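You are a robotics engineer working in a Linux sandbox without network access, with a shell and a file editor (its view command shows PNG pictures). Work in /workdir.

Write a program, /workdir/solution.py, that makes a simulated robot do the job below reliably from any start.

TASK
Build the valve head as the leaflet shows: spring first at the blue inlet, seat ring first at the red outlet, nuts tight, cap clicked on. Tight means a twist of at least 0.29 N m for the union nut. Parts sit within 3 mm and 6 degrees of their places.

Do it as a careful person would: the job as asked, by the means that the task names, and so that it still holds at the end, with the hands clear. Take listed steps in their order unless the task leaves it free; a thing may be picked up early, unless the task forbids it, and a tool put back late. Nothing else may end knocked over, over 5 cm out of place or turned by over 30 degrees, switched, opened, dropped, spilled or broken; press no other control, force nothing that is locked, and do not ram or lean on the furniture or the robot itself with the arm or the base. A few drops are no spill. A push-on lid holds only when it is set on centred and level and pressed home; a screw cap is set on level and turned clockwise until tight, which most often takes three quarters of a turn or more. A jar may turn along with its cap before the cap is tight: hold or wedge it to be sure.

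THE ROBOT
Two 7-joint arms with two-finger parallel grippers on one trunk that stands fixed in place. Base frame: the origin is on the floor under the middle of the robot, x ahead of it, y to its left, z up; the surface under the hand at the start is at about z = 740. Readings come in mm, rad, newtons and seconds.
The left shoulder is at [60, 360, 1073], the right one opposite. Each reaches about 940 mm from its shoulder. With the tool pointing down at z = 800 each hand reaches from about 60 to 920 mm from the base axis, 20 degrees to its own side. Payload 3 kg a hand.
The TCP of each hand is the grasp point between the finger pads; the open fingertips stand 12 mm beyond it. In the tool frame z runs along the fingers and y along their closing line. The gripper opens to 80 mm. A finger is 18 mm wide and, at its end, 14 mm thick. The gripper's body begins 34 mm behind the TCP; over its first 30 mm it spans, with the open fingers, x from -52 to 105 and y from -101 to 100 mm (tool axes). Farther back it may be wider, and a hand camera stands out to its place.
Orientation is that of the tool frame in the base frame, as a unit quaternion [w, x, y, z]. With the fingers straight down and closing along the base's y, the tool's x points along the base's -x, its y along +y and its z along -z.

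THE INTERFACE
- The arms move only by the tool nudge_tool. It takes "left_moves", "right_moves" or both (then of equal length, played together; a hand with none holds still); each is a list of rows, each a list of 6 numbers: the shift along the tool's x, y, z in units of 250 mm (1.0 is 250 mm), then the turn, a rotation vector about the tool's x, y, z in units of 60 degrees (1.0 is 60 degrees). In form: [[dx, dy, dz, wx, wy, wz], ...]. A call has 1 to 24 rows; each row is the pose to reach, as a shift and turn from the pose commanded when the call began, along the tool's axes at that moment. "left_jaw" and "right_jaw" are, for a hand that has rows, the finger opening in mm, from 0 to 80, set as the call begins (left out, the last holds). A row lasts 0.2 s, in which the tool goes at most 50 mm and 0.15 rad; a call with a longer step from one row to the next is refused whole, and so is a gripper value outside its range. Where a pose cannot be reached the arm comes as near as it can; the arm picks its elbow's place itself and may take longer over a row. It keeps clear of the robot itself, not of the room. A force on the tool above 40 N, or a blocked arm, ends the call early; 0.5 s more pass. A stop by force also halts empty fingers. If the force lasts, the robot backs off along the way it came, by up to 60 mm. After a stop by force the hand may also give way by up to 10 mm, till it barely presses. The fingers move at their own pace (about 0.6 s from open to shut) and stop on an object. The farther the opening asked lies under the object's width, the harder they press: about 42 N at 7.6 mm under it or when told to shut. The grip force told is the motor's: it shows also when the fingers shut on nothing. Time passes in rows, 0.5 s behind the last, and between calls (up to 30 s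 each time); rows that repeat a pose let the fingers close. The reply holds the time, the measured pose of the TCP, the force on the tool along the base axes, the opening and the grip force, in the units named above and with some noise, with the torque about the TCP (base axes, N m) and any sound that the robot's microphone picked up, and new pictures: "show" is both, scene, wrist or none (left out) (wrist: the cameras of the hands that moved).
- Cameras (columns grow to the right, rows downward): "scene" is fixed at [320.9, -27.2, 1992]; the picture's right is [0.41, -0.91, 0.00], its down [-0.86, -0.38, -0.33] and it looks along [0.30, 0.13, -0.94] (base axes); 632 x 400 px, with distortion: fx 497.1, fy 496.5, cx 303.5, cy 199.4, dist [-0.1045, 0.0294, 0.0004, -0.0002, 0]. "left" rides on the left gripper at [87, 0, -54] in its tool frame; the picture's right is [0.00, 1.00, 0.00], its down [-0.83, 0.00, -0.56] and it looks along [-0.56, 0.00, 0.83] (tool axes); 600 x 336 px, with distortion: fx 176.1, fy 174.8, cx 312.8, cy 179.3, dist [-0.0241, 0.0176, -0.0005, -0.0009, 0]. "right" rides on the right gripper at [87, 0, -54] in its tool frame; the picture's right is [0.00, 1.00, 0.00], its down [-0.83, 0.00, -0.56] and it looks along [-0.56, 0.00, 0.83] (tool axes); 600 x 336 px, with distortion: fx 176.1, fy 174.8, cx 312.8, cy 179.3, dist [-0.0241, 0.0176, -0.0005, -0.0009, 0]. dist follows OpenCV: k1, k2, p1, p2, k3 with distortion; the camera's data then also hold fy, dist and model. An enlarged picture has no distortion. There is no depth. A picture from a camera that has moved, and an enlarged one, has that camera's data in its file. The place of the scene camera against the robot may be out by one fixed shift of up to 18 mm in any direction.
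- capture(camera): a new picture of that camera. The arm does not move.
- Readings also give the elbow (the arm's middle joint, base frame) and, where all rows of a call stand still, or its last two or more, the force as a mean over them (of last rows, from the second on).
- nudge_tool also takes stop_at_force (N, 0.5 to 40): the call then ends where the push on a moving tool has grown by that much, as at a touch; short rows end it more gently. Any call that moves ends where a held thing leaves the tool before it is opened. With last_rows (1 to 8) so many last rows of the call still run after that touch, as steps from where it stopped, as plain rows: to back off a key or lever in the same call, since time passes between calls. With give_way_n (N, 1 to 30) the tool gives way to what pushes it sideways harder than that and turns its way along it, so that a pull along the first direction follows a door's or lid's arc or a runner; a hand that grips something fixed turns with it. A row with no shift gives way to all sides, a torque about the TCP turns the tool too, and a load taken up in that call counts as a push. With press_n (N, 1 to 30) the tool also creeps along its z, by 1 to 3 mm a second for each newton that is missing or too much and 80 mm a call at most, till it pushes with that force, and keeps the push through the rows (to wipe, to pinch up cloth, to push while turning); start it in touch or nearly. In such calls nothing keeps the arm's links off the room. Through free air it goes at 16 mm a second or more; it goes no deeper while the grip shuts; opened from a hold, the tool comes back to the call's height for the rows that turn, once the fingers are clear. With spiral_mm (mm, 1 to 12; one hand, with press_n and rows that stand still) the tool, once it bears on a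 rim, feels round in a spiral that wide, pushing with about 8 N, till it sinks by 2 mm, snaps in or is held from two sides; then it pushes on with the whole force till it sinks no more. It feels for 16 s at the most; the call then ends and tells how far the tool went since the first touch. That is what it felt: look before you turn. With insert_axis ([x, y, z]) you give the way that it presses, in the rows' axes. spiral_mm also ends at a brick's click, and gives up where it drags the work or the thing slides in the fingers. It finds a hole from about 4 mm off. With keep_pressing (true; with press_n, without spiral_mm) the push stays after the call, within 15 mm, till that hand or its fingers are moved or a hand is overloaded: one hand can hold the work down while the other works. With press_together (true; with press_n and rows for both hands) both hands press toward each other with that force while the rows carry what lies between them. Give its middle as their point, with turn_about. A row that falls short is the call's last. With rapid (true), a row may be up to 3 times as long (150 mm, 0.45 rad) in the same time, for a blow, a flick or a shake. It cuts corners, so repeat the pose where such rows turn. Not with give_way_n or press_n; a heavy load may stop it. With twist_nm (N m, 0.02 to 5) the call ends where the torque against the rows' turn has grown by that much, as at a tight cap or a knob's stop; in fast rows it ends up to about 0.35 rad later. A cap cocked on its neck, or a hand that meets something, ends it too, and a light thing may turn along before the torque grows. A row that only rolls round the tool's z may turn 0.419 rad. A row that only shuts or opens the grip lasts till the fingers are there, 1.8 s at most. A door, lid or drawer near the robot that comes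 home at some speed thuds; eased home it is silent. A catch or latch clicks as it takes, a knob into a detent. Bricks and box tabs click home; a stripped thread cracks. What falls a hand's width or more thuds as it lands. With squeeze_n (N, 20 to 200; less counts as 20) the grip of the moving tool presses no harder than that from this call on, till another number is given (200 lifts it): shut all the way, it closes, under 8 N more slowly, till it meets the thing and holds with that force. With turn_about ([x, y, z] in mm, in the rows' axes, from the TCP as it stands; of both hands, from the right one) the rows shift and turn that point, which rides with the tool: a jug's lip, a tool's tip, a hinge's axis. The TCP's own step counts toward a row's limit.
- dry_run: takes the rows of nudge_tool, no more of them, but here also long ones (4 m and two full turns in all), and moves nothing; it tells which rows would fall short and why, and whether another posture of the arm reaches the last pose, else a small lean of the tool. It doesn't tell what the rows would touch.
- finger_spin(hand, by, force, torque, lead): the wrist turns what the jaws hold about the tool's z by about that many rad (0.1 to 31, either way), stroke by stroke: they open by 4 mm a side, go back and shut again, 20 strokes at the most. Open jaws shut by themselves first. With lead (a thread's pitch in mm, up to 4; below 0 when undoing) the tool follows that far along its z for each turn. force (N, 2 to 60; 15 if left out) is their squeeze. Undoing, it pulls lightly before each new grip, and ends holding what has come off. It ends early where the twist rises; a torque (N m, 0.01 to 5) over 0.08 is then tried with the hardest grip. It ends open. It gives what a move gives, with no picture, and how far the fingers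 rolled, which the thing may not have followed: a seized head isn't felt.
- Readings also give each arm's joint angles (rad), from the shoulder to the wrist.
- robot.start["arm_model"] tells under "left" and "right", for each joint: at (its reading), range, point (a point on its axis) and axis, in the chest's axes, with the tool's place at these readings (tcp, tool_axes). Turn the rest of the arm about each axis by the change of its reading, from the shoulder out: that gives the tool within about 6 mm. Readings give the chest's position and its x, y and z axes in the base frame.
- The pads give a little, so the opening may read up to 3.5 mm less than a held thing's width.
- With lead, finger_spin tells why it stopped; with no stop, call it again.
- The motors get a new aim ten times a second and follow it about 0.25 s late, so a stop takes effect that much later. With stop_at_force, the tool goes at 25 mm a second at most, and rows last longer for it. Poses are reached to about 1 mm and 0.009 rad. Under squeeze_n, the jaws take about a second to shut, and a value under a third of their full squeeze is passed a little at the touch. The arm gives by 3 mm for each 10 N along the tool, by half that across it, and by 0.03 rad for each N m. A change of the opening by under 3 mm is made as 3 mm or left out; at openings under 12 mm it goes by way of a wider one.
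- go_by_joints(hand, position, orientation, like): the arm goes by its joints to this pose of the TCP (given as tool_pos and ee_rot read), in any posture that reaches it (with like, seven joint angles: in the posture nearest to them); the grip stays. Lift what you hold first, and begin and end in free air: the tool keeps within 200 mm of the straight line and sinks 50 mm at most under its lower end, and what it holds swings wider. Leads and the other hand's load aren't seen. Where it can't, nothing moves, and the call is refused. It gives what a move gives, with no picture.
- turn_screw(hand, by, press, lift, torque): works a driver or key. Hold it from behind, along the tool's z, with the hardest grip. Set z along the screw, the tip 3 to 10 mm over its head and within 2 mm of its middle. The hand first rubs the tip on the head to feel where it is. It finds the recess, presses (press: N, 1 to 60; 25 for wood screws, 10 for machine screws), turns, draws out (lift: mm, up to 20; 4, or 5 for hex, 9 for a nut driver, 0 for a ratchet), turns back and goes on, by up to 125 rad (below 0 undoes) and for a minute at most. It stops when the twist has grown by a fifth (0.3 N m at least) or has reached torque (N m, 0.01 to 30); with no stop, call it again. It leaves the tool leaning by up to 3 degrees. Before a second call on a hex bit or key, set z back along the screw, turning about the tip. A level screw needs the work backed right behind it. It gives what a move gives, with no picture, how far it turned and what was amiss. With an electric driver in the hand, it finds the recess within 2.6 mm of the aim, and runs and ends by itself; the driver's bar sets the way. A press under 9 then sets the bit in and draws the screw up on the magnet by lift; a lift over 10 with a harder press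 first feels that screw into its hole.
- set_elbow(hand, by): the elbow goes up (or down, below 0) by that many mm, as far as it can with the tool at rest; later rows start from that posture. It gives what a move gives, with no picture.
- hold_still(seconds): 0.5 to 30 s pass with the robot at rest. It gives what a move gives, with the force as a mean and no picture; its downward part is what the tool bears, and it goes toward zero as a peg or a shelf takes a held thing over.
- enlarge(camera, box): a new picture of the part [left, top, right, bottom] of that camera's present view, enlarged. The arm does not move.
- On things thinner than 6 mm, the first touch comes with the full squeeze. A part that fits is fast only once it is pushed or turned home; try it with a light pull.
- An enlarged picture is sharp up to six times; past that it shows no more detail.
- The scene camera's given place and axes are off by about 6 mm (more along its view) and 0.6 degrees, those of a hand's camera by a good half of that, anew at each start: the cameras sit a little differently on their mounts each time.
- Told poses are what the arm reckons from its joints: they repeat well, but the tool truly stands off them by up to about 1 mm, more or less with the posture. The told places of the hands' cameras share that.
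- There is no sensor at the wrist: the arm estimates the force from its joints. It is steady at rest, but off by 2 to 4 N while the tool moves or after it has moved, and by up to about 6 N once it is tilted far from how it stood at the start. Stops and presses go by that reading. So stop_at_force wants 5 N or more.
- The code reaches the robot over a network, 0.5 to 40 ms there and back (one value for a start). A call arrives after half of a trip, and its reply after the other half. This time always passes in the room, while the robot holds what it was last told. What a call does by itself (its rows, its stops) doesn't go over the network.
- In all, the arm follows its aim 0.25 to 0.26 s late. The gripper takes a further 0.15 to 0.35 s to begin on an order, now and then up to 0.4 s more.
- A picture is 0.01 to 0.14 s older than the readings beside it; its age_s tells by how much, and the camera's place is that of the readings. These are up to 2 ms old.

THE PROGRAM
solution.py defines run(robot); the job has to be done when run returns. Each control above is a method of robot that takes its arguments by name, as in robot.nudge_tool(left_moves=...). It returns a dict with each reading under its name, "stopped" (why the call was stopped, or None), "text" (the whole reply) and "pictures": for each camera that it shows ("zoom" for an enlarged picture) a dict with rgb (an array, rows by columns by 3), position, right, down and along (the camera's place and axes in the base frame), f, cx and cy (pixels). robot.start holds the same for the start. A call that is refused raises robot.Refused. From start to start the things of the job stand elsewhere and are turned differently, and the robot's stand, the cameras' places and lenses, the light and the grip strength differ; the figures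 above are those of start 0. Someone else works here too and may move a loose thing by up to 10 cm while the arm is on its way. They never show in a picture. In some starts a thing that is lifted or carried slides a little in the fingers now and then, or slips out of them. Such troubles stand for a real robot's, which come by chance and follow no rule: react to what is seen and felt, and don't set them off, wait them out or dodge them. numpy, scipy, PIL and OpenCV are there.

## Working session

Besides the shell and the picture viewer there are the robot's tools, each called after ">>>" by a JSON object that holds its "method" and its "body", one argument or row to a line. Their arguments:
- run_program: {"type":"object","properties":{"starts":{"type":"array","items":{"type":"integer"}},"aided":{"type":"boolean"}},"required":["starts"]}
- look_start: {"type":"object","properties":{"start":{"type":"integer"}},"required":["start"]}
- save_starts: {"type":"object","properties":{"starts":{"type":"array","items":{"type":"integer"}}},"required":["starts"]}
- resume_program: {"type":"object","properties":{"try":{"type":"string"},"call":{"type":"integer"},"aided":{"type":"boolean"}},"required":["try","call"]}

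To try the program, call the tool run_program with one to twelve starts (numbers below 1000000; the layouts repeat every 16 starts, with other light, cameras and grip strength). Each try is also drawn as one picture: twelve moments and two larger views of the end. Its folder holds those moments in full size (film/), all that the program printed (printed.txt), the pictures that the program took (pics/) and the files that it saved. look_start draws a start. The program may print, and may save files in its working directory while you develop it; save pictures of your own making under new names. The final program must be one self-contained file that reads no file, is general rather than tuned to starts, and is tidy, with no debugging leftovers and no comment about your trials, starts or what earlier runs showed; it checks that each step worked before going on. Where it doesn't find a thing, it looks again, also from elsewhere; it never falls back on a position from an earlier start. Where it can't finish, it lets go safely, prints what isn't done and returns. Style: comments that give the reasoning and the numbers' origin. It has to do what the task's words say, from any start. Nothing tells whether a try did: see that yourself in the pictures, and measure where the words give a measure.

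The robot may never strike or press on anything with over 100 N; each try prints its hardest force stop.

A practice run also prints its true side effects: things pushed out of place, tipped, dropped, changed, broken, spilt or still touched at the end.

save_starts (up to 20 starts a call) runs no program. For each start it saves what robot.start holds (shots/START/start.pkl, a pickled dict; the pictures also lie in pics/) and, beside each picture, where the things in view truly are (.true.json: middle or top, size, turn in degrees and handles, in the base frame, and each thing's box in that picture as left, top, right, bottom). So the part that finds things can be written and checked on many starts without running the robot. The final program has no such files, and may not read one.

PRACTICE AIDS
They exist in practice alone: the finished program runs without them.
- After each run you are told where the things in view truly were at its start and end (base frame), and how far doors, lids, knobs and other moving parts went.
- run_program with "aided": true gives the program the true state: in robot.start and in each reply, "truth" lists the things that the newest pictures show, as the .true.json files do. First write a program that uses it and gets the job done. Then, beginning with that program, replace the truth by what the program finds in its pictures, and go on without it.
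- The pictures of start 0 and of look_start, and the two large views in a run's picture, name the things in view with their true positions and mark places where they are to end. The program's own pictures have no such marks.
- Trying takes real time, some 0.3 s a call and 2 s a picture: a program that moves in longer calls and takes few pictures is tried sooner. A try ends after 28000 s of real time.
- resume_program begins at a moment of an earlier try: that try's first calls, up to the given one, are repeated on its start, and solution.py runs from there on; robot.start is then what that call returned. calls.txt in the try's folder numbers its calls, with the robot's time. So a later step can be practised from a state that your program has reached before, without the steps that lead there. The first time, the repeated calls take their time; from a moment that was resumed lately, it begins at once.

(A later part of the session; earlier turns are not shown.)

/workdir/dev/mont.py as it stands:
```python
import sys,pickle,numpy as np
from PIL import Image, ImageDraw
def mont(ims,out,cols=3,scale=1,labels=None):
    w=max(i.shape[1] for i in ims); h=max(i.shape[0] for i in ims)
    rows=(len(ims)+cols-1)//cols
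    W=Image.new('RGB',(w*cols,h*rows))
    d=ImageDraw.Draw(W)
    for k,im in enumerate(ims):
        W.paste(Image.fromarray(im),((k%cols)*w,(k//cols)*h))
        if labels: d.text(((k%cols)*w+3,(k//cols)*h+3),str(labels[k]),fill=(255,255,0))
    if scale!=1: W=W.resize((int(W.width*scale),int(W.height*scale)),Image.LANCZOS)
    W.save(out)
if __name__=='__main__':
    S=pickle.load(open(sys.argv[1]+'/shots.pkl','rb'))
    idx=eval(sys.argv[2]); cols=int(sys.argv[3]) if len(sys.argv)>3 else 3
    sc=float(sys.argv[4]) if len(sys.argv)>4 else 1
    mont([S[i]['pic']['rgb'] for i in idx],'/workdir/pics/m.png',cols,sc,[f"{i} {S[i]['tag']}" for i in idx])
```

>>> {"method": "run_program", "body": {
  "starts": [0,1,2,3,4,5,6,7],
  "aided": true
}}

```text
start 0: the program ran to its end; ended at 54 s after 64 calls; force stops 0; side effects: none; picture: runs/018_start0/film.png
truly, at the start (base frame, mm): valve head body middle [628.0, -9.0, 773.0], turned 76.0 degrees; valve spring middle [554.0, 158.0, 750.0], turned 79.0 degrees; valve ball middle [714.0, 74.0, 751.0], turned -16.0 degrees; seat ring middle [615.0, 116.0, 746.0], turned -62.0 degrees; red gasket middle [837.0, 112.0, 756.0], turned -90.0 degrees; seat ring middle [616.0, 207.0, 746.0], turned 94.0 degrees; valve ball middle [680.0, 159.0, 751.0], turned 5.0 degrees; valve spring middle [739.0, 308.0, 750.0], turned -90.0 degrees; red gasket middle [832.0, 15.0, 755.0], turned -99.0 degrees; barbed hose tail middle [759.0, 147.0, 762.0], turned -56.0 degrees; filling nozzle middle [820.0, 202.0, 767.0], turned 100.0 degrees; union nut middle [561.0, 318.0, 749.0], turned 1.0 degrees; union nut middle [838.0, 287.0, 749.0], turned 31.0 degrees; nozzle cap middle [786.0, 433.0, 750.0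], turned -148.0 degrees; coil nut middle [667.0, -207.0, 746.0], turned -90.0 degrees; coil nut middle [742.0, -207.0, 746.0], turned -90.0 degrees
truly, at the end (base frame, mm): valve head body middle [628.0, -9.0, 773.0], turned 76.0 degrees; valve spring middle [554.0, 158.0, 750.0], turned 79.0 degrees; valve ball middle [714.0, 74.0, 751.0], turned -16.0 degrees; seat ring middle [615.0, 116.0, 746.0], turned -62.0 degrees; red gasket middle [837.0, 112.0, 756.0], turned -90.0 degrees; seat ring middle [616.0, 207.0, 746.0], turned 94.0 degrees; valve ball middle [680.0, 159.0, 751.0], turned 5.0 degrees; valve spring middle [739.0, 308.0, 750.0], turned -90.0 degrees; red gasket middle [832.0, 15.0, 755.0], turned -99.0 degrees; barbed hose tail middle [759.0, 147.0, 762.0], turned -56.0 degrees; filling nozzle middle [820.0, 202.0, 767.0], turned 100.0 degrees; union nut middle [561.0, 318.0, 749.0], turned 1.0 degrees; union nut middle [838.0, 287.0, 749.0], turned 31.0 degrees; nozzle cap middle [786.0, 433.0, 750.0], turned -148.0 degrees; coil nut middle [667.0, -207.0, 746.0], turned -90.0 degrees; coil nut middle [742.0, -207.0, 746.0], turned -90.0 degrees
elbow [271.9, 258.9, 1300.1]

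start 1: the program ran to its end; ended at 56 s after 64 calls; force stops 0; side effects: none; picture: runs/018_start1/film.png
truly, at the start (base frame, mm): valve head body middle [496.0, 26.0, 773.0], turned -62.0 degrees; valve spring middle [642.0, 172.0, 750.0], turned 107.0 degrees; valve ball middle [657.0, 90.0, 751.0], turned -81.0 degrees; seat ring middle [618.0, 228.0, 746.0], turned -106.0 degrees; red gasket middle [734.0, 125.0, 756.0], turned -83.0 degrees; seat ring middle [563.0, 338.0, 746.0], turned -16.0 degrees; valve ball middle [596.0, 62.0, 751.0], turned -143.0 degrees; valve spring middle [481.0, 297.0, 750.0], turned -110.0 degrees; red gasket middle [733.0, -6.0, 752.0], turned -72.0 degrees; barbed hose tail middle [717.0, 194.0, 762.0], turned 69.0 degrees; filling nozzle middle [693.0, 257.0, 767.0], turned -171.0 degrees; union nut middle [501.0, 415.0, 749.0], turned -171.0 degrees; union nut middle [666.0, 441.0, 749.0], turned 3.0 degrees; nozzle cap middle [624.0, 351.0, 750.0], turned -9.0 degrees; coil nut middle [642.0, -207.0, 746.0], turned -90.0 degrees; coil nut middle [717.0, -207.0, 746.0], turned -90.0 degrees
truly, at the end (base frame, mm): valve head body middle [496.0, 26.0, 773.0], turned -62.0 degrees; valve spring middle [642.0, 172.0, 750.0], turned 107.0 degrees; valve ball middle [657.0, 90.0, 751.0], turned -81.0 degrees; seat ring middle [618.0, 228.0, 746.0], turned -106.0 degrees; red gasket middle [734.0, 125.0, 756.0], turned -83.0 degrees; seat ring middle [563.0, 338.0, 746.0], turned -16.0 degrees; valve ball middle [596.0, 62.0, 751.0], turned -143.0 degrees; valve spring middle [481.0, 297.0, 750.0], turned -110.0 degrees; red gasket middle [733.0, -6.0, 752.0], turned -72.0 degrees; barbed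 hose tail middle [717.0, 194.0, 762.0], turned 69.0 degrees; filling nozzle middle [693.0, 257.0, 767.0], turned -171.0 degrees; union nut middle [501.0, 415.0, 749.0], turned -171.0 degrees; union nut middle [666.0, 441.0, 749.0], turned 3.0 degrees; nozzle cap middle [624.0, 351.0, 750.0], turned -9.0 degrees; coil nut middle [567.0, -207.0, 746.0], turned -90.0 degrees; coil nut middle [642.0, -207.0, 746.0], turned -90.0 degrees
elbow [194.1, 300.1, 1365.2]

start 2: the program ran to its end; ended at 60 s after 64 calls; force stops 0; side effects: none; picture: runs/018_start2/film.png
truly, at the start (base frame, mm): valve head body middle [574.0, 56.0, 773.0], turned -116.0 degrees; valve spring middle [434.0, 72.0, 750.0], turned 17.0 degrees; valve ball middle [601.0, 333.0, 751.0], turned 6.0 degrees; seat ring middle [611.0, 210.0, 746.0], turned -80.0 degrees; red gasket middle [735.0, 116.0, 756.0], turned -76.0 degrees; seat ring middle [670.0, 285.0, 746.0], turned -76.0 degrees; valve ball middle [766.0, 287.0, 751.0], turned -7.0 degrees; valve spring middle [508.0, 204.0, 750.0], turned -90.0 degrees; red gasket middle [736.0, 23.0, 756.0], turned -98.0 degrees; barbed hose tail middle [707.0, 208.0, 762.0], turned -104.0 degrees; filling nozzle middle [803.0, 399.0, 767.0], turned -13.0 degrees; union nut middle [450.0, 289.0, 749.0], turned 91.0 degrees; union nut middle [548.0, 428.0, 749.0], turned -156.0 degrees; nozzle cap middle [725.0, 355.0, 750.0], turned -86.0 degrees; coil nut middle [567.0, -207.0, 746.0], turned -90.0 degrees; coil nut middle [642.0, -207.0, 746.0], turned -90.0 degrees
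truly, at the end (base frame, mm): valve head body middle [574.0, 56.0, 773.0], turned -116.0 degrees; valve spring middle [434.0, 72.0, 750.0], turned 17.0 degrees; valve ball middle [601.0, 333.0, 751.0], turned 6.0 degrees; seat ring middle [611.0, 210.0, 746.0], turned -80.0 degrees; red gasket middle [735.0, 116.0, 756.0], turned -76.0 degrees; seat ring middle [670.0, 285.0, 746.0], turned -76.0 degrees; valve ball middle [766.0, 287.0, 751.0], turned -7.0 degrees; valve spring middle [508.0, 204.0, 750.0], turned -90.0 degrees; red gasket middle [736.0, 23.0, 756.0], turned -98.0 degrees; barbed hose tail middle [707.0, 208.0, 762.0], turned -104.0 degrees; filling nozzle middle [803.0, 399.0, 767.0], turned -13.0 degrees; union nut middle [450.0, 289.0, 749.0], turned 91.0 degrees; union nut middle [548.0, 428.0, 749.0], turned -156.0 degrees; nozzle cap middle [725.0, 355.0, 750.0], turned -86.0 degrees; coil nut middle [567.0, -207.0, 746.0], turned -90.0 degrees; coil nut middle [642.0, -207.0, 746.0], turned -90.0 degrees
elbow [224.9, 290.7, 1345.9]

start 3: the program ran to its end; ended at 59 s after 64 calls; force stops 0; side effects: none; picture: runs/018_start3/film.png
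truly, at the start (base frame, mm): valve head body middle [638.0, 78.0, 773.0], turned 84.0 degrees; valve spring middle [728.0, 258.0, 750.0], turned -128.0 degrees; valve ball middle [671.0, 252.0, 751.0], turned -76.0 degrees; seat ring middle [712.0, 189.0, 746.0], turned -3.0 degrees; red gasket middle [788.0, 174.0, 756.0], turned -89.0 degrees; seat ring middle [652.0, 316.0, 746.0], turned 164.0 degrees; valve ball middle [683.0, -28.0, 751.0], turned -92.0 degrees; valve spring middle [575.0, 325.0, 750.0], turned 53.0 degrees; red gasket middle [784.0, 98.0, 756.0], turned -85.0 degrees; barbed hose tail middle [838.0, 271.0, 762.0], turned 82.0 degrees; filling nozzle middle [798.0, 363.0, 767.0], turned 157.0 degrees; union nut middle [502.0, 359.0, 749.0], turned 161.0 degrees; union nut middle [669.0, 459.0, 749.0], turned -18.0 degrees; nozzle cap middle [775.0, 427.0, 750.0], turned -80.0 degrees; coil nut middle [617.0, -157.0, 746.0], turned -90.0 degrees
truly, at the end (base frame, mm): valve head body middle [638.0, 78.0, 773.0], turned 84.0 degrees; valve spring middle [728.0, 258.0, 750.0], turned -128.0 degrees; valve ball middle [671.0, 252.0, 751.0], turned -76.0 degrees; seat ring middle [712.0, 189.0, 746.0], turned -3.0 degrees; red gasket middle [788.0, 174.0, 756.0], turned -89.0 degrees; seat ring middle [652.0, 316.0, 746.0], turned 164.0 degrees; valve ball middle [683.0, -28.0, 751.0], turned -92.0 degrees; valve spring middle [575.0, 325.0, 750.0], turned 53.0 degrees; red gasket middle [784.0, 98.0, 756.0], turned -85.0 degrees; barbed hose tail middle [838.0, 271.0, 762.0], turned 82.0 degrees; filling nozzle middle [798.0, 363.0, 767.0], turned 157.0 degrees; union nut middle [502.0, 359.0, 749.0], turned 161.0 degrees; union nut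 middle [669.0, 459.0, 749.0], turned -18.0 degrees; nozzle cap middle [775.0, 427.0, 750.0], turned -80.0 degrees; coil nut middle [617.0, -157.0, 746.0], turned -90.0 degrees; coil nut middle [692.0, -157.0, 746.0], turned -90.0 degrees
elbow [261.8, 294.1, 1321.1]

start 4: the program ran to its end; ended at 56 s after 64 calls; force stops 0; side effects: none; picture: runs/018_start4/film.png
truly, at the start (base frame, mm): valve head body middle [487.0, 2.0, 773.0], turned -52.0 degrees; valve spring middle [586.0, 154.0, 750.0], turned -104.0 degrees; valve ball middle [690.0, 179.0, 751.0], turned -96.0 degrees; seat ring middle [639.0, 59.0, 746.0], turned 155.0 degrees; red gasket middle [737.0, 112.0, 756.0], turned -90.0 degrees; seat ring middle [658.0, 205.0, 746.0], turned -130.0 degrees; valve ball middle [616.0, -37.0, 751.0], turned -165.0 degrees; valve spring middle [511.0, 298.0, 750.0], turned -88.0 degrees; red gasket middle [742.0, -14.0, 752.0], turned -88.0 degrees; barbed hose tail middle [805.0, 69.0, 762.0], turned 51.0 degrees; filling nozzle middle [729.0, 341.0, 767.0], turned -129.0 degrees; union nut middle [584.0, 431.0, 749.0], turned 99.0 degrees; union nut middle [583.0, 347.0, 749.0], turned -160.0 degrees; nozzle cap middle [654.0, 262.0, 750.0], turned -61.0 degrees; coil nut middle [567.0, -207.0, 746.0], turned -90.0 degrees; coil nut middle [642.0, -207.0, 746.0], turned -90.0 degrees
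truly, at the end (base frame, mm): valve head body middle [487.0, 2.0, 773.0], turned -52.0 degrees; valve spring middle [586.0, 154.0, 750.0], turned -104.0 degrees; valve ball middle [690.0, 179.0, 751.0], turned -96.0 degrees; seat ring middle [639.0, 59.0, 746.0], turned 155.0 degrees; red gasket middle [737.0, 112.0, 756.0], turned -90.0 degrees; seat ring middle [658.0, 205.0, 746.0], turned -130.0 degrees; valve ball middle [616.0, -37.0, 751.0], turned -165.0 degrees; valve spring middle [511.0, 298.0, 750.0], turned -88.0 degrees; red gasket middle [742.0, -14.0, 752.0], turned -88.0 degrees; barbed hose tail middle [805.0, 69.0, 762.0], turned 51.0 degrees; filling nozzle middle [729.0, 341.0, 767.0], turned -129.0 degrees; union nut middle [584.0, 431.0, 749.0], turned 99.0 degrees; union nut middle [583.0, 347.0, 749.0], turned -160.0 degrees; nozzle cap middle [654.0, 262.0, 750.0], turned -61.0 degrees; coil nut middle [567.0, -207.0, 746.0], turned -90.0 degrees; coil nut middle [642.0, -207.0, 746.0], turned -90.0 degrees
elbow [184.9, 281.3, 1364.0]

start 5: the program ran to its end; ended at 60 s after 64 calls; force stops 0; side effects: none; picture: runs/018_start5/film.png
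truly, at the start (base frame, mm): valve head body middle [555.0, -24.0, 773.0], turned 3.0 degrees; valve spring middle [601.0, 164.0, 750.0], turned -54.0 degrees; valve ball middle [446.0, 29.0, 751.0], turned 71.0 degrees; seat ring middle [512.0, 86.0, 746.0], turned -95.0 degrees; red gasket middle [737.0, 112.0, 756.0], turned -90.0 degrees; seat ring middle [634.0, 284.0, 746.0], turned -102.0 degrees; valve ball middle [802.0, 96.0, 751.0], turned 47.0 degrees; valve spring middle [571.0, 297.0, 750.0], turned 77.0 degrees; red gasket middle [723.0, 52.0, 755.0], turned -91.0 degrees; barbed hose tail middle [756.0, 225.0, 762.0], turned 159.0 degrees; filling nozzle middle [744.0, 306.0, 767.0], turned -110.0 degrees; union nut middle [557.0, 414.0, 749.0], turned -90.0 degrees; union nut middle [672.0, 420.0, 749.0], turned -90.0 degrees; nozzle cap middle [725.0, 436.0, 750.0], turned -95.0 degrees; coil nut middle [567.0, -207.0, 746.0], turned -90.0 degrees; coil nut middle [642.0, -207.0, 746.0], turned -90.0 degrees
truly, at the end (base frame, mm): valve head body middle [555.0, -24.0, 773.0], turned 3.0 degrees; valve spring middle [601.0, 164.0, 750.0], turned -54.0 degrees; valve ball middle [446.0, 29.0, 751.0], turned 71.0 degrees; seat ring middle [512.0, 86.0, 746.0], turned -95.0 degrees; red gasket middle [737.0, 112.0, 756.0], turned -90.0 degrees; seat ring middle [634.0, 284.0, 746.0], turned -102.0 degrees; valve ball middle [802.0, 96.0, 751.0], turned 47.0 degrees; valve spring middle [571.0, 297.0, 750.0], turned 77.0 degrees; red gasket middle [723.0, 52.0, 755.0], turned -91.0 degrees; barbed hose tail middle [756.0, 225.0, 762.0], turned 159.0 degrees; filling nozzle middle [744.0, 306.0, 767.0], turned -110.0 degrees; union nut middle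 [557.0, 414.0, 749.0], turned -90.0 degrees; union nut middle [672.0, 420.0, 749.0], turned -90.0 degrees; nozzle cap middle [725.0, 436.0, 750.0], turned -95.0 degrees; coil nut middle [567.0, -207.0, 746.0], turned -90.0 degrees; coil nut middle [642.0, -207.0, 746.0], turned -90.0 degrees
elbow [240.0, 268.0, 1328.9]

start 6: the program ran to its end; ended at 67 s after 64 calls; force stops 0; side effects: none; picture: runs/018_start6/film.png
truly, at the start (base frame, mm): valve head body middle [446.0, 81.0, 773.0], turned 104.0 degrees; valve spring middle [517.0, 215.0, 750.0], turned -160.0 degrees; valve ball middle [629.0, 18.0, 751.0], turned -168.0 degrees; seat ring middle [691.0, 200.0, 746.0], turned -59.0 degrees; red gasket middle [748.0, 120.0, 756.0], turned -94.0 degrees; seat ring middle [751.0, 193.0, 746.0], turned -122.0 degrees; valve ball middle [635.0, -63.0, 751.0], turned 29.0 degrees; valve spring middle [522.0, 284.0, 750.0], turned -21.0 degrees; red gasket middle [734.0, 49.0, 756.0], turned -93.0 degrees; barbed hose tail middle [760.0, 292.0, 762.0], turned 54.0 degrees; filling nozzle middle [801.0, 49.0, 767.0], turned 104.0 degrees; union nut middle [416.0, 377.0, 749.0], turned -19.0 degrees; union nut middle [637.0, 448.0, 749.0], turned -82.0 degrees; nozzle cap middle [837.0, 435.0, 750.0], turned -155.0 degrees; coil nut middle [642.0, -207.0, 746.0], turned -90.0 degrees; coil nut middle [717.0, -207.0, 746.0], turned -90.0 degrees
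truly, at the end (base frame, mm): valve head body middle [446.0, 81.0, 773.0], turned 104.0 degrees; valve spring middle [517.0, 215.0, 750.0], turned -160.0 degrees; valve ball middle [629.0, 18.0, 751.0], turned -168.0 degrees; seat ring middle [691.0, 200.0, 746.0], turned -59.0 degrees; red gasket middle [748.0, 120.0, 756.0], turned -94.0 degrees; seat ring middle [751.0, 193.0, 746.0], turned -122.0 degrees; valve ball middle [635.0, -63.0, 751.0], turned 29.0 degrees; valve spring middle [522.0, 284.0, 750.0], turned -21.0 degrees; red gasket middle [734.0, 49.0, 756.0], turned -93.0 degrees; barbed hose tail middle [760.0, 292.0, 762.0], turned 54.0 degrees; filling nozzle middle [801.0, 49.0, 767.0], turned 104.0 degrees; union nut middle [416.0, 377.0, 749.0], turned -19.0 degrees; union nut middle [637.0, 448.0, 749.0], turned -82.0 degrees; nozzle cap middle [837.0, 435.0, 750.0], turned -155.0 degrees; coil nut middle [567.0, -207.0, 746.0], turned -90.0 degrees; coil nut middle [642.0, -207.0, 746.0], turned -90.0 degrees
elbow [131.1, 311.1, 1387.9]

start 7: the program ran to its end; ended at 61 s after 64 calls; force stops 0; side effects: none; picture: runs/018_start7/film.png
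truly, at the start (base frame, mm): valve head body middle [568.0, 156.0, 773.0], turned -15.0 degrees; valve spring middle [588.0, 248.0, 750.0], turned 125.0 degrees; valve ball middle [781.0, -32.0, 751.0], turned -171.0 degrees; seat ring middle [690.0, 270.0, 746.0], turned -111.0 degrees; red gasket middle [736.0, 174.0, 756.0], turned -98.0 degrees; seat ring middle [663.0, 335.0, 746.0], turned -55.0 degrees; valve ball middle [648.0, -88.0, 751.0], turned -115.0 degrees; valve spring middle [576.0, 306.0, 750.0], turned 18.0 degrees; red gasket middle [737.0, 104.0, 756.0], turned -90.0 degrees; barbed hose tail middle [624.0, 47.0, 762.0], turned -99.0 degrees; filling nozzle middle [390.0, 177.0, 767.0], turned 22.0 degrees; union nut middle [415.0, 386.0, 749.0], turned -45.0 degrees; union nut middle [675.0, 442.0, 749.0], turned 37.0 degrees; nozzle cap middle [734.0, 345.0, 750.0], turned 3.0 degrees; coil nut middle [567.0, -157.0, 746.0], turned -90.0 degrees; coil nut middle [642.0, -157.0, 746.0], turned -90.0 degrees
truly, at the end (base frame, mm): valve head body middle [568.0, 156.0, 773.0], turned -15.0 degrees; valve spring middle [588.0, 248.0, 750.0], turned 125.0 degrees; valve ball middle [781.0, -32.0, 751.0], turned -171.0 degrees; seat ring middle [690.0, 270.0, 746.0], turned -111.0 degrees; red gasket middle [736.0, 174.0, 756.0], turned -98.0 degrees; seat ring middle [663.0, 335.0, 746.0], turned -55.0 degrees; valve ball middle [648.0, -88.0, 751.0], turned -115.0 degrees; valve spring middle [576.0, 306.0, 750.0], turned 18.0 degrees; red gasket middle [737.0, 104.0, 756.0], turned -90.0 degrees; barbed hose tail middle [624.0, 47.0, 762.0], turned -99.0 degrees; filling nozzle middle [390.0, 177.0, 767.0], turned 22.0 degrees;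 union nut middle [415.0, 386.0, 749.0], turned -45.0 degrees; union nut middle [675.0, 442.0, 749.0], turned 37.0 degrees; nozzle cap middle [734.0, 345.0, 750.0], turned 3.0 degrees; coil nut middle [567.0, -157.0, 746.0], turned -90.0 degrees; coil nut middle [642.0, -157.0, 746.0], turned -90.0 degrees
elbow [193.1, 311.9, 1367.0]
```

```bash
cd /workdir; ls runs
```

```text
002_start0
003_start5
004_start0
005_start0
006_start2
007_start2
008_start2
009_start2
010_start2
011_start2
012_start2
013_start2
014_start2
015_start2
016_start2
017_start2
018_start0
018_start1
018_start2
018_start3
018_start4
018_start5
018_start6
018_start7
```

>>> {"method": "run_program", "body": {
  "starts": [8,9,10,11,12,13,14,15],
  "aided": true
}}

```text
start 8: the program ran to its end; ended at 54 s after 64 calls; force stops 0; side effects: none; picture: runs/019_start8/film.png
truly, at the start (base frame, mm): valve head body middle [642.0, -50.0, 773.0], turned -10.0 degrees; valve spring middle [618.0, 184.0, 750.0], turned -61.0 degrees; valve ball middle [707.0, 27.0, 751.0], turned 20.0 degrees; seat ring middle [743.0, 217.0, 746.0], turned -69.0 degrees; red gasket middle [837.0, 112.0, 756.0], turned -90.0 degrees; seat ring middle [840.0, 280.0, 746.0], turned 30.0 degrees; valve ball middle [764.0, -40.0, 751.0], turned 94.0 degrees; valve spring middle [669.0, 303.0, 750.0], turned -59.0 degrees; red gasket middle [826.0, 38.0, 753.0], turned -91.0 degrees; barbed hose tail middle [705.0, 121.0, 762.0], turned -119.0 degrees; filling nozzle middle [597.0, 253.0, 767.0], turned 49.0 degrees; union nut middle [490.0, 301.0, 749.0], turned 57.0 degrees; union nut middle [651.0, 420.0, 749.0], turned -23.0 degrees; nozzle cap middle [842.0, 218.0, 750.0],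 turned -177.0 degrees; coil nut middle [667.0, -207.0, 746.0], turned -90.0 degrees; coil nut middle [742.0, -207.0, 746.0], turned -90.0 degrees
truly, at the end (base frame, mm): valve head body middle [642.0, -50.0, 773.0], turned -10.0 degrees; valve spring middle [618.0, 184.0, 750.0], turned -61.0 degrees; valve ball middle [707.0, 27.0, 751.0], turned 20.0 degrees; seat ring middle [743.0, 217.0, 746.0], turned -69.0 degrees; red gasket middle [837.0, 112.0, 756.0], turned -90.0 degrees; seat ring middle [840.0, 280.0, 746.0], turned 30.0 degrees; valve ball middle [764.0, -40.0, 751.0], turned 94.0 degrees; valve spring middle [669.0, 303.0, 750.0], turned -59.0 degrees; red gasket middle [826.0, 38.0, 753.0], turned -91.0 degrees; barbed hose tail middle [705.0, 121.0, 762.0], turned -119.0 degrees; filling nozzle middle [597.0, 253.0, 767.0], turned 49.0 degrees; union nut middle [490.0, 301.0, 749.0], turned 57.0 degrees; union nut middle [651.0, 420.0, 749.0], turned -23.0 degrees; nozzle cap middle [842.0, 218.0, 750.0], turned -177.0 degrees; coil nut middle [667.0, -207.0, 746.0], turned -90.0 degrees; coil nut middle [742.0, -207.0, 746.0], turned -90.0 degrees
elbow [286.0, 234.0, 1271.9]

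start 9: the program ran to its end; ended at 57 s after 64 calls; force stops 0; side effects: none; picture: runs/019_start9/film.png
truly, at the start (base frame, mm): valve head body middle [527.0, 168.0, 773.0], turned -162.0 degrees; valve spring middle [606.0, 344.0, 750.0], turned 77.0 degrees; valve ball middle [738.0, 341.0, 751.0], turned -45.0 degrees; seat ring middle [648.0, 238.0, 746.0], turned 97.0 degrees; red gasket middle [738.0, 219.0, 756.0], turned -94.0 degrees; seat ring middle [718.0, 288.0, 746.0], turned 66.0 degrees; valve ball middle [504.0, 20.0, 751.0], turned 65.0 degrees; valve spring middle [613.0, 448.0, 750.0], turned -45.0 degrees; red gasket middle [737.0, 119.0, 755.0], turned -88.0 degrees; barbed hose tail middle [649.0, 72.0, 762.0], turned 44.0 degrees; filling nozzle middle [838.0, 512.0, 767.0], turned -117.0 degrees; union nut middle [528.0, 511.0, 749.0], turned -17.0 degrees; union nut middle [737.0, 517.0, 749.0], turned -179.0 degrees; nozzle cap middle [693.0, 418.0, 750.0], turned -72.0 degrees; coil nut middle [567.0, -107.0, 746.0], turned -90.0 degrees; coil nut middle [642.0, -107.0, 746.0], turned -90.0 degrees
truly, at the end (base frame, mm): valve head body middle [527.0, 168.0, 773.0], turned -162.0 degrees; valve spring middle [606.0, 344.0, 750.0], turned 77.0 degrees; valve ball middle [738.0, 341.0, 751.0], turned -45.0 degrees; seat ring middle [648.0, 238.0, 746.0], turned 97.0 degrees; red gasket middle [738.0, 219.0, 756.0], turned -94.0 degrees; seat ring middle [718.0, 288.0, 746.0], turned 66.0 degrees; valve ball middle [504.0, 20.0, 751.0], turned 65.0 degrees; valve spring middle [613.0, 448.0, 750.0], turned -45.0 degrees; red gasket middle [737.0, 119.0, 755.0], turned -88.0 degrees; barbed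 hose tail middle [649.0, 72.0, 762.0], turned 44.0 degrees; filling nozzle middle [838.0, 512.0, 767.0], turned -117.0 degrees; union nut middle [528.0, 511.0, 749.0], turned -17.0 degrees; union nut middle [737.0, 517.0, 749.0], turned -179.0 degrees; nozzle cap middle [693.0, 418.0, 750.0], turned -72.0 degrees; coil nut middle [567.0, -107.0, 746.0], turned -90.0 degrees; coil nut middle [642.0, -107.0, 746.0], turned -90.0 degrees
elbow [165.0, 331.0, 1381.0]

start 10: the program ran to its end; ended at 63 s after 64 calls; force stops 0; side effects: none; picture: runs/019_start10/film.png
truly, at the start (base frame, mm): valve head body middle [584.0, 37.0, 773.0], turned -146.0 degrees; valve spring middle [614.0, 193.0, 750.0], turned -71.0 degrees; valve ball middle [828.0, -186.0, 751.0], turned 131.0 degrees; seat ring middle [694.0, 154.0, 746.0], turned -66.0 degrees; red gasket middle [784.0, 119.0, 756.0], turned -85.0 degrees; seat ring middle [742.0, 264.0, 746.0], turned -96.0 degrees; valve ball middle [728.0, -74.0, 751.0], turned 0.0 degrees; valve spring middle [578.0, 293.0, 750.0], turned 91.0 degrees; red gasket middle [790.0, 52.0, 756.0], turned -71.0 degrees; barbed hose tail middle [555.0, 198.0, 762.0], turned -143.0 degrees; filling nozzle middle [833.0, 249.0, 767.0], turned 80.0 degrees; union nut middle [594.0, 445.0, 749.0], turned -145.0 degrees; union nut middle [732.0, 407.0, 749.0], turned -78.0 degrees; nozzle cap middle [803.0, 414.0, 750.0], turned 87.0 degrees; coil nut middle [617.0, -207.0, 746.0], turned -90.0 degrees; coil nut middle [692.0, -207.0, 746.0], turned -90.0 degrees
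truly, at the end (base frame, mm): valve head body middle [584.0, 37.0, 773.0], turned -146.0 degrees; valve spring middle [614.0, 193.0, 750.0], turned -71.0 degrees; valve ball middle [828.0, -186.0, 751.0], turned 131.0 degrees; seat ring middle [694.0, 154.0, 746.0], turned -66.0 degrees; red gasket middle [784.0, 119.0, 756.0], turned -85.0 degrees; seat ring middle [742.0, 264.0, 746.0], turned -96.0 degrees; valve ball middle [728.0, -74.0, 751.0], turned 0.0 degrees; valve spring middle [578.0, 293.0, 750.0], turned 91.0 degrees; red gasket middle [790.0, 52.0, 756.0], turned -71.0 degrees; barbed hose tail middle [555.0, 198.0, 762.0], turned -143.0 degrees; filling nozzle middle [833.0, 249.0, 767.0], turned 80.0 degrees; union nut middle [594.0, 445.0, 749.0], turned -145.0 degrees; union nut middle [732.0, 407.0, 749.0], turned -78.0 degrees; nozzle cap middle [803.0, 414.0, 750.0], turned 87.0 degrees; coil nut middle [617.0, -207.0, 746.0], turned -90.0 degrees; coil nut middle [692.0, -207.0, 746.0], turned -90.0 degrees
elbow [236.0, 284.0, 1336.9]

start 11: the program ran to its end; ended at 60 s after 64 calls; force stops 0; side effects: none; picture: runs/019_start11/film.png
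truly, at the start (base frame, mm): valve head body middle [506.0, -32.0, 773.0], turned 110.0 degrees; valve spring middle [589.0, 214.0, 750.0], turned -126.0 degrees; valve ball middle [601.0, -92.0, 751.0], turned 172.0 degrees; seat ring middle [591.0, 101.0, 746.0], turned -121.0 degrees; red gasket middle [733.0, 114.0, 756.0], turned -88.0 degrees; seat ring middle [753.0, 239.0, 746.0], turned -133.0 degrees; valve ball middle [756.0, -154.0, 751.0], turned 122.0 degrees; valve spring middle [544.0, 295.0, 750.0], turned -70.0 degrees; red gasket middle [738.0, 2.0, 748.0], turned -102.0 degrees; barbed hose tail middle [700.0, 446.0, 762.0], turned -60.0 degrees; filling nozzle middle [631.0, 336.0, 767.0], turned -10.0 degrees; union nut middle [460.0, 236.0, 749.0], turned -30.0 degrees; union nut middle [514.0, 412.0, 749.0], turned -177.0 degrees; nozzle cap middle [824.0, 362.0, 750.0], turned 145.0 degrees; coil nut middle [567.0, -207.0, 746.0], turned -90.0 degrees; coil nut middle [642.0, -207.0, 746.0], turned -90.0 degrees
truly, at the end (base frame, mm): valve head body middle [506.0, -32.0, 773.0], turned 110.0 degrees; valve spring middle [589.0, 214.0, 750.0], turned -126.0 degrees; valve ball middle [601.0, -92.0, 751.0], turned 172.0 degrees; seat ring middle [591.0, 101.0, 746.0], turned -121.0 degrees; red gasket middle [733.0, 114.0, 756.0], turned -88.0 degrees; seat ring middle [753.0, 239.0, 746.0], turned -133.0 degrees; valve ball middle [756.0, -154.0, 751.0], turned 122.0 degrees; valve spring middle [544.0, 295.0, 750.0], turned -70.0 degrees; red gasket middle [738.0, 2.0, 748.0], turned -102.0 degrees; barbed hose tail middle [700.0, 446.0, 762.0], turned -60.0 degrees; filling nozzle middle [631.0, 336.0, 767.0], turned -10.0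 degrees; union nut middle [460.0, 236.0, 749.0], turned -30.0 degrees; union nut middle [514.0, 412.0, 749.0], turned -177.0 degrees; nozzle cap middle [824.0, 362.0, 750.0], turned 145.0 degrees; coil nut middle [567.0, -207.0, 746.0], turned -90.0 degrees; coil nut middle [642.0, -207.0, 746.0], turned -90.0 degrees
elbow [217.8, 274.0, 1345.9]

start 12: the program ran to its end; ended at 60 s after 64 calls; force stops 0; side effects: none; picture: runs/019_start12/film.png
truly, at the start (base frame, mm): valve head body middle [622.0, -62.0, 773.0], turned -87.0 degrees; valve spring middle [654.0, 144.0, 750.0], turned -68.0 degrees; valve ball middle [629.0, 253.0, 751.0], turned -164.0 degrees; seat ring middle [569.0, 150.0, 746.0], turned -115.0 degrees; red gasket middle [738.0, 122.0, 756.0], turned -87.0 degrees; seat ring middle [680.0, 290.0, 746.0], turned 160.0 degrees; valve ball middle [531.0, 87.0, 751.0], turned -47.0 degrees; valve spring middle [502.0, 262.0, 750.0], turned -96.0 degrees; red gasket middle [737.0, 64.0, 756.0], turned -86.0 degrees; barbed hose tail middle [463.0, 134.0, 762.0], turned 78.0 degrees; filling nozzle middle [595.0, 85.0, 767.0], turned 18.0 degrees; union nut middle [418.0, 261.0, 749.0], turned -39.0 degrees; union nut middle [527.0, 409.0, 749.0], turned -102.0 degrees; nozzle cap middle [766.0, 334.0, 750.0], turned -166.0 degrees; coil nut middle [642.0, -207.0, 746.0], turned -90.0 degrees; coil nut middle [717.0, -207.0, 746.0], turned -90.0 degrees
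truly, at the end (base frame, mm): valve head body middle [622.0, -62.0, 773.0], turned -87.0 degrees; valve spring middle [654.0, 144.0, 750.0], turned -68.0 degrees; valve ball middle [629.0, 253.0, 751.0], turned -164.0 degrees; seat ring middle [569.0, 150.0, 746.0], turned -115.0 degrees; red gasket middle [738.0, 122.0, 756.0], turned -87.0 degrees; seat ring middle [680.0, 290.0, 746.0], turned 160.0 degrees; valve ball middle [531.0, 87.0, 751.0], turned -47.0 degrees; valve spring middle [502.0, 262.0, 750.0], turned -96.0 degrees; red gasket middle [737.0, 64.0, 756.0], turned -86.0 degrees; barbed hose tail middle [463.0, 134.0, 762.0], turned 78.0 degrees; filling nozzle middle [595.0, 85.0, 767.0], turned 18.0 degrees; union nut middle [418.0, 261.0, 749.0], turned -39.0 degrees; union nut middle [527.0, 409.0, 749.0], turned -102.0 degrees; nozzle cap middle [766.0, 334.0, 750.0], turned -166.0 degrees; coil nut middle [642.0, -207.0, 746.0], turned -90.0 degrees; coil nut middle [567.0, -207.0, 746.0], turned -90.0 degrees
elbow [274.1, 226.1, 1281.0]

start 13: the program ran to its end; ended at 57 s after 64 calls; force stops 0; side effects: none; picture: runs/019_start13/film.png
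truly, at the start (base frame, mm): valve head body middle [659.0, 44.0, 773.0], turned -93.0 degrees; valve spring middle [709.0, 207.0, 750.0], turned -82.0 degrees; valve ball middle [765.0, -60.0, 751.0], turned -176.0 degrees; seat ring middle [766.0, 124.0, 746.0], turned -65.0 degrees; red gasket middle [834.0, 118.0, 756.0], turned -96.0 degrees; seat ring middle [774.0, 211.0, 746.0], turned 33.0 degrees; valve ball middle [584.0, 183.0, 751.0], turned -176.0 degrees; valve spring middle [644.0, 238.0, 750.0], turned -82.0 degrees; red gasket middle [837.0, 54.0, 756.0], turned -90.0 degrees; barbed hose tail middle [579.0, 260.0, 762.0], turned 69.0 degrees; filling nozzle middle [849.0, 254.0, 767.0], turned -129.0 degrees; union nut middle [615.0, 454.0, 749.0], turned 28.0 degrees; union nut middle [737.0, 356.0, 749.0], turned -141.0 degrees; nozzle cap middle [807.0, 400.0, 750.0], turned 13.0 degrees; coil nut middle [667.0, -207.0, 746.0], turned -90.0 degrees; coil nut middle [742.0, -207.0, 746.0], turned -90.0 degrees
truly, at the end (base frame, mm): valve head body middle [659.0, 44.0, 773.0], turned -93.0 degrees; valve spring middle [709.0, 207.0, 750.0], turned -82.0 degrees; valve ball middle [765.0, -60.0, 751.0], turned -176.0 degrees; seat ring middle [766.0, 124.0, 746.0], turned -65.0 degrees; red gasket middle [834.0, 118.0, 756.0], turned -96.0 degrees; seat ring middle [774.0, 211.0, 746.0], turned 33.0 degrees; valve ball middle [584.0, 183.0, 751.0], turned -176.0 degrees; valve spring middle [644.0, 238.0, 750.0], turned -82.0 degrees; red gasket middle [837.0, 54.0, 756.0], turned -90.0 degrees; barbed hose tail middle [579.0, 260.0, 762.0], turned 69.0 degrees; filling nozzle middle [849.0, 254.0, 767.0], turned -129.0 degrees;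 union nut middle [615.0, 454.0, 749.0], turned 28.0 degrees; union nut middle [737.0, 356.0, 749.0], turned -141.0 degrees; nozzle cap middle [807.0, 400.0, 750.0], turned 13.0 degrees; coil nut middle [667.0, -207.0, 746.0], turned -90.0 degrees; coil nut middle [742.0, -207.0, 746.0], turned -90.0 degrees
elbow [279.3, 275.3, 1300.0]

start 14: the program ran to its end; ended at 55 s after 64 calls; force stops 0; side effects: none; picture: runs/019_start14/film.png
truly, at the start (base frame, mm): valve head body middle [660.0, 135.0, 773.0], turned -75.0 degrees; valve spring middle [777.0, 274.0, 750.0], turned -76.0 degrees; valve ball middle [717.0, 16.0, 751.0], turned -17.0 degrees; seat ring middle [832.0, 238.0, 746.0], turned -96.0 degrees; red gasket middle [837.0, 162.0, 756.0], turned -90.0 degrees; seat ring middle [748.0, 355.0, 746.0], turned -73.0 degrees; valve ball middle [659.0, 25.0, 751.0], turned -26.0 degrees; valve spring middle [625.0, 252.0, 750.0], turned 153.0 degrees; red gasket middle [835.0, 79.0, 756.0], turned -86.0 degrees; barbed hose tail middle [763.0, -55.0, 762.0], turned -159.0 degrees; filling nozzle middle [917.0, 492.0, 767.0], turned 65.0 degrees; union nut middle [587.0, 346.0, 749.0], turned 55.0 degrees; union nut middle [782.0, 425.0, 749.0], turned -14.0 degrees; nozzle cap middle [850.0, 375.0, 750.0], turned -97.0 degrees; coil nut middle [667.0, -157.0, 746.0], turned -90.0 degrees; coil nut middle [742.0, -157.0, 746.0], turned -90.0 degrees
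truly, at the end (base frame, mm): valve head body middle [660.0, 135.0, 773.0], turned -75.0 degrees; valve spring middle [777.0, 274.0, 750.0], turned -76.0 degrees; valve ball middle [717.0, 16.0, 751.0], turned -17.0 degrees; seat ring middle [832.0, 238.0, 746.0], turned -96.0 degrees; red gasket middle [837.0, 162.0, 756.0], turned -90.0 degrees; seat ring middle [748.0, 355.0, 746.0], turned -73.0 degrees; valve ball middle [659.0, 25.0, 751.0], turned -26.0 degrees; valve spring middle [625.0, 252.0, 750.0], turned 153.0 degrees; red gasket middle [835.0, 79.0, 756.0], turned -86.0 degrees; barbed hose tail middle [763.0, -55.0, 762.0], turned -159.0 degrees; filling nozzle middle [917.0, 492.0, 767.0], turned 65.0 degrees; union nut middle [587.0, 346.0, 749.0], turned 55.0 degrees; union nut middle [782.0, 425.0, 749.0], turned -14.0 degrees; nozzle cap middle [850.0, 375.0, 750.0], turned -97.0 degrees; coil nut middle [667.0, -157.0, 746.0], turned -90.0 degrees; valve head leaflet middle [996.0, 102.0, 873.0], turned -89.0 degrees
elbow [264.1, 312.0, 1324.1]

start 15: the program ran to its end; ended at 61 s after 64 calls; force stops 0; side effects: none; picture: runs/019_start15/film.png
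truly, at the start (base frame, mm): valve head body middle [564.0, 96.0, 773.0], turned -151.0 degrees; valve spring middle [554.0, 273.0, 750.0], turned -61.0 degrees; valve ball middle [835.0, 138.0, 751.0], turned 89.0 degrees; seat ring middle [690.0, 242.0, 746.0], turned -68.0 degrees; red gasket middle [776.0, 157.0, 756.0], turned -88.0 degrees; seat ring middle [798.0, 265.0, 746.0], turned -91.0 degrees; valve ball middle [765.0, -102.0, 751.0], turned -177.0 degrees; valve spring middle [621.0, 338.0, 750.0], turned 109.0 degrees; red gasket middle [788.0, 47.0, 752.0], turned -86.0 degrees; barbed hose tail middle [700.0, 129.0, 762.0], turned 100.0 degrees; filling nozzle middle [873.0, 506.0, 767.0], turned -20.0 degrees; union nut middle [584.0, 443.0, 749.0], turned -157.0 degrees; union nut middle [738.0, 455.0, 749.0], turned 75.0 degrees; nozzle cap middle [769.0, 386.0, 750.0], turned -151.0 degrees; coil nut middle [692.0, -157.0, 746.0], turned -90.0 degrees; coil nut middle [617.0, -157.0, 746.0], turned -90.0 degrees
truly, at the end (base frame, mm): valve head body middle [564.0, 96.0, 773.0], turned -151.0 degrees; valve spring middle [554.0, 273.0, 750.0], turned -61.0 degrees; valve ball middle [835.0, 138.0, 751.0], turned 89.0 degrees; seat ring middle [690.0, 242.0, 746.0], turned -68.0 degrees; red gasket middle [776.0, 157.0, 756.0], turned -88.0 degrees; seat ring middle [798.0, 265.0, 746.0], turned -91.0 degrees; valve ball middle [765.0, -102.0, 751.0], turned -177.0 degrees; valve spring middle [621.0, 338.0, 750.0], turned 109.0 degrees; red gasket middle [788.0, 47.0, 752.0], turned -86.0 degrees; barbed hose tail middle [700.0, 129.0, 762.0], turned 100.0 degrees; filling nozzle middle [873.0, 506.0, 767.0], turned -20.0 degrees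; union nut middle [584.0, 443.0, 749.0], turned -157.0 degrees; union nut middle [738.0, 455.0, 749.0], turned 75.0 degrees; nozzle cap middle [769.0, 386.0, 750.0], turned -151.0 degrees; coil nut middle [617.0, -157.0, 746.0], turned -90.0 degrees; coil nut middle [692.0, -157.0, 746.0], turned -90.0 degrees
elbow [210.9, 308.9, 1358.1]
```

```bash
cd /workdir; python dev/mont.py runs/018_start0 "range(9)" 3 1
```

```text
(no output)
```

View /workdir/pics/m.png

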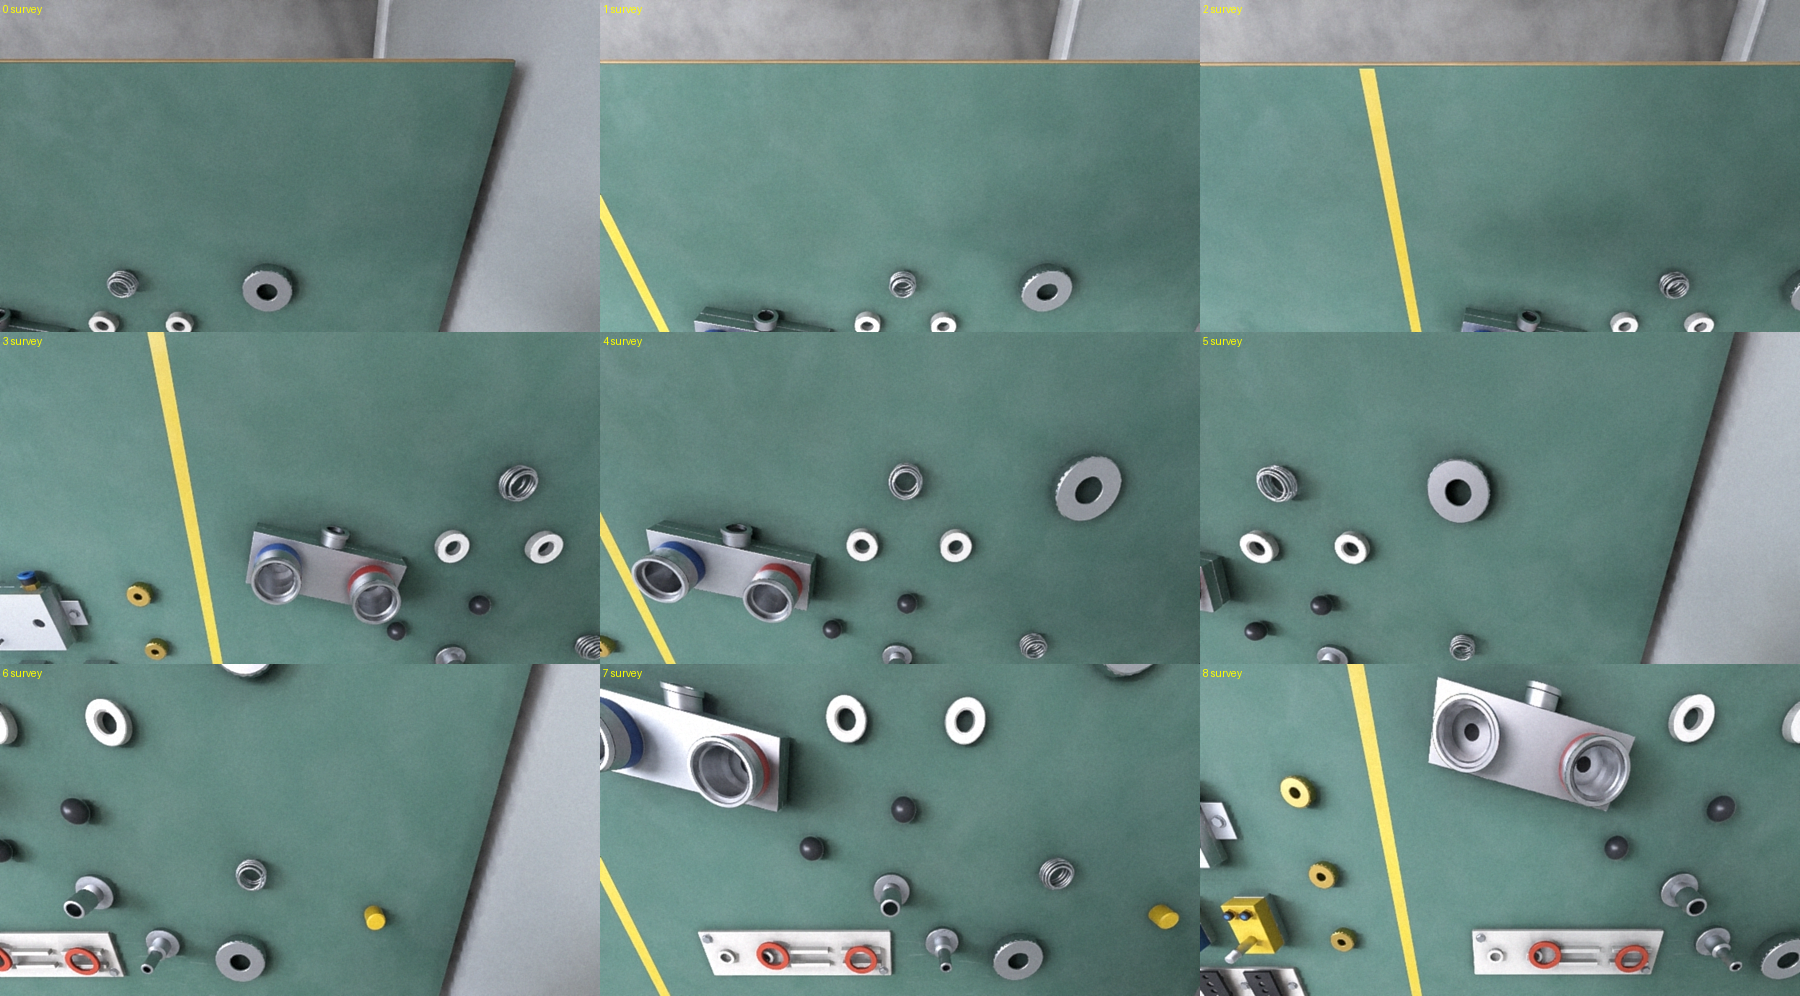

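```bash
cd /workdir; cat > dev/ld.py <<'EOF'
import pickle,glob,numpy as np
def rundir(s): return f'/workdir/runs/{"018" if s<8 else "019"}_start{s}'
def load(s):
    return pickle.load(open(rundir(s)+'/shots.pkl','rb')), pickle.load(open(rundir(s)+'/things.pkl','rb'))
EOF
python -c "
import sys; sys.path.insert(0,'dev')
from ld import *; from mont import mont
ims=[];lab=[]
for s in range(16):
    S,T=load(s)
    G=[t for t in T if t['name']=='red gasket']; sh=[x for x in S if x['tag']=='red gasket']
    for k,t in enumerate(G):
        if t['tilt']>4 or t['centre'][2]<755 or s in (0,6):
            ims.append(sh[2*k+1]['pic']['rgb'][:,110:490]); lab.append(f'{s} {t[\"centre\"]} T{t[\"tilt\"]} {t[\"foot_top_z\"]}')
print(len(ims)); mont(ims,'pics/m.png',5,1,lab)
"
```

```text
12
```

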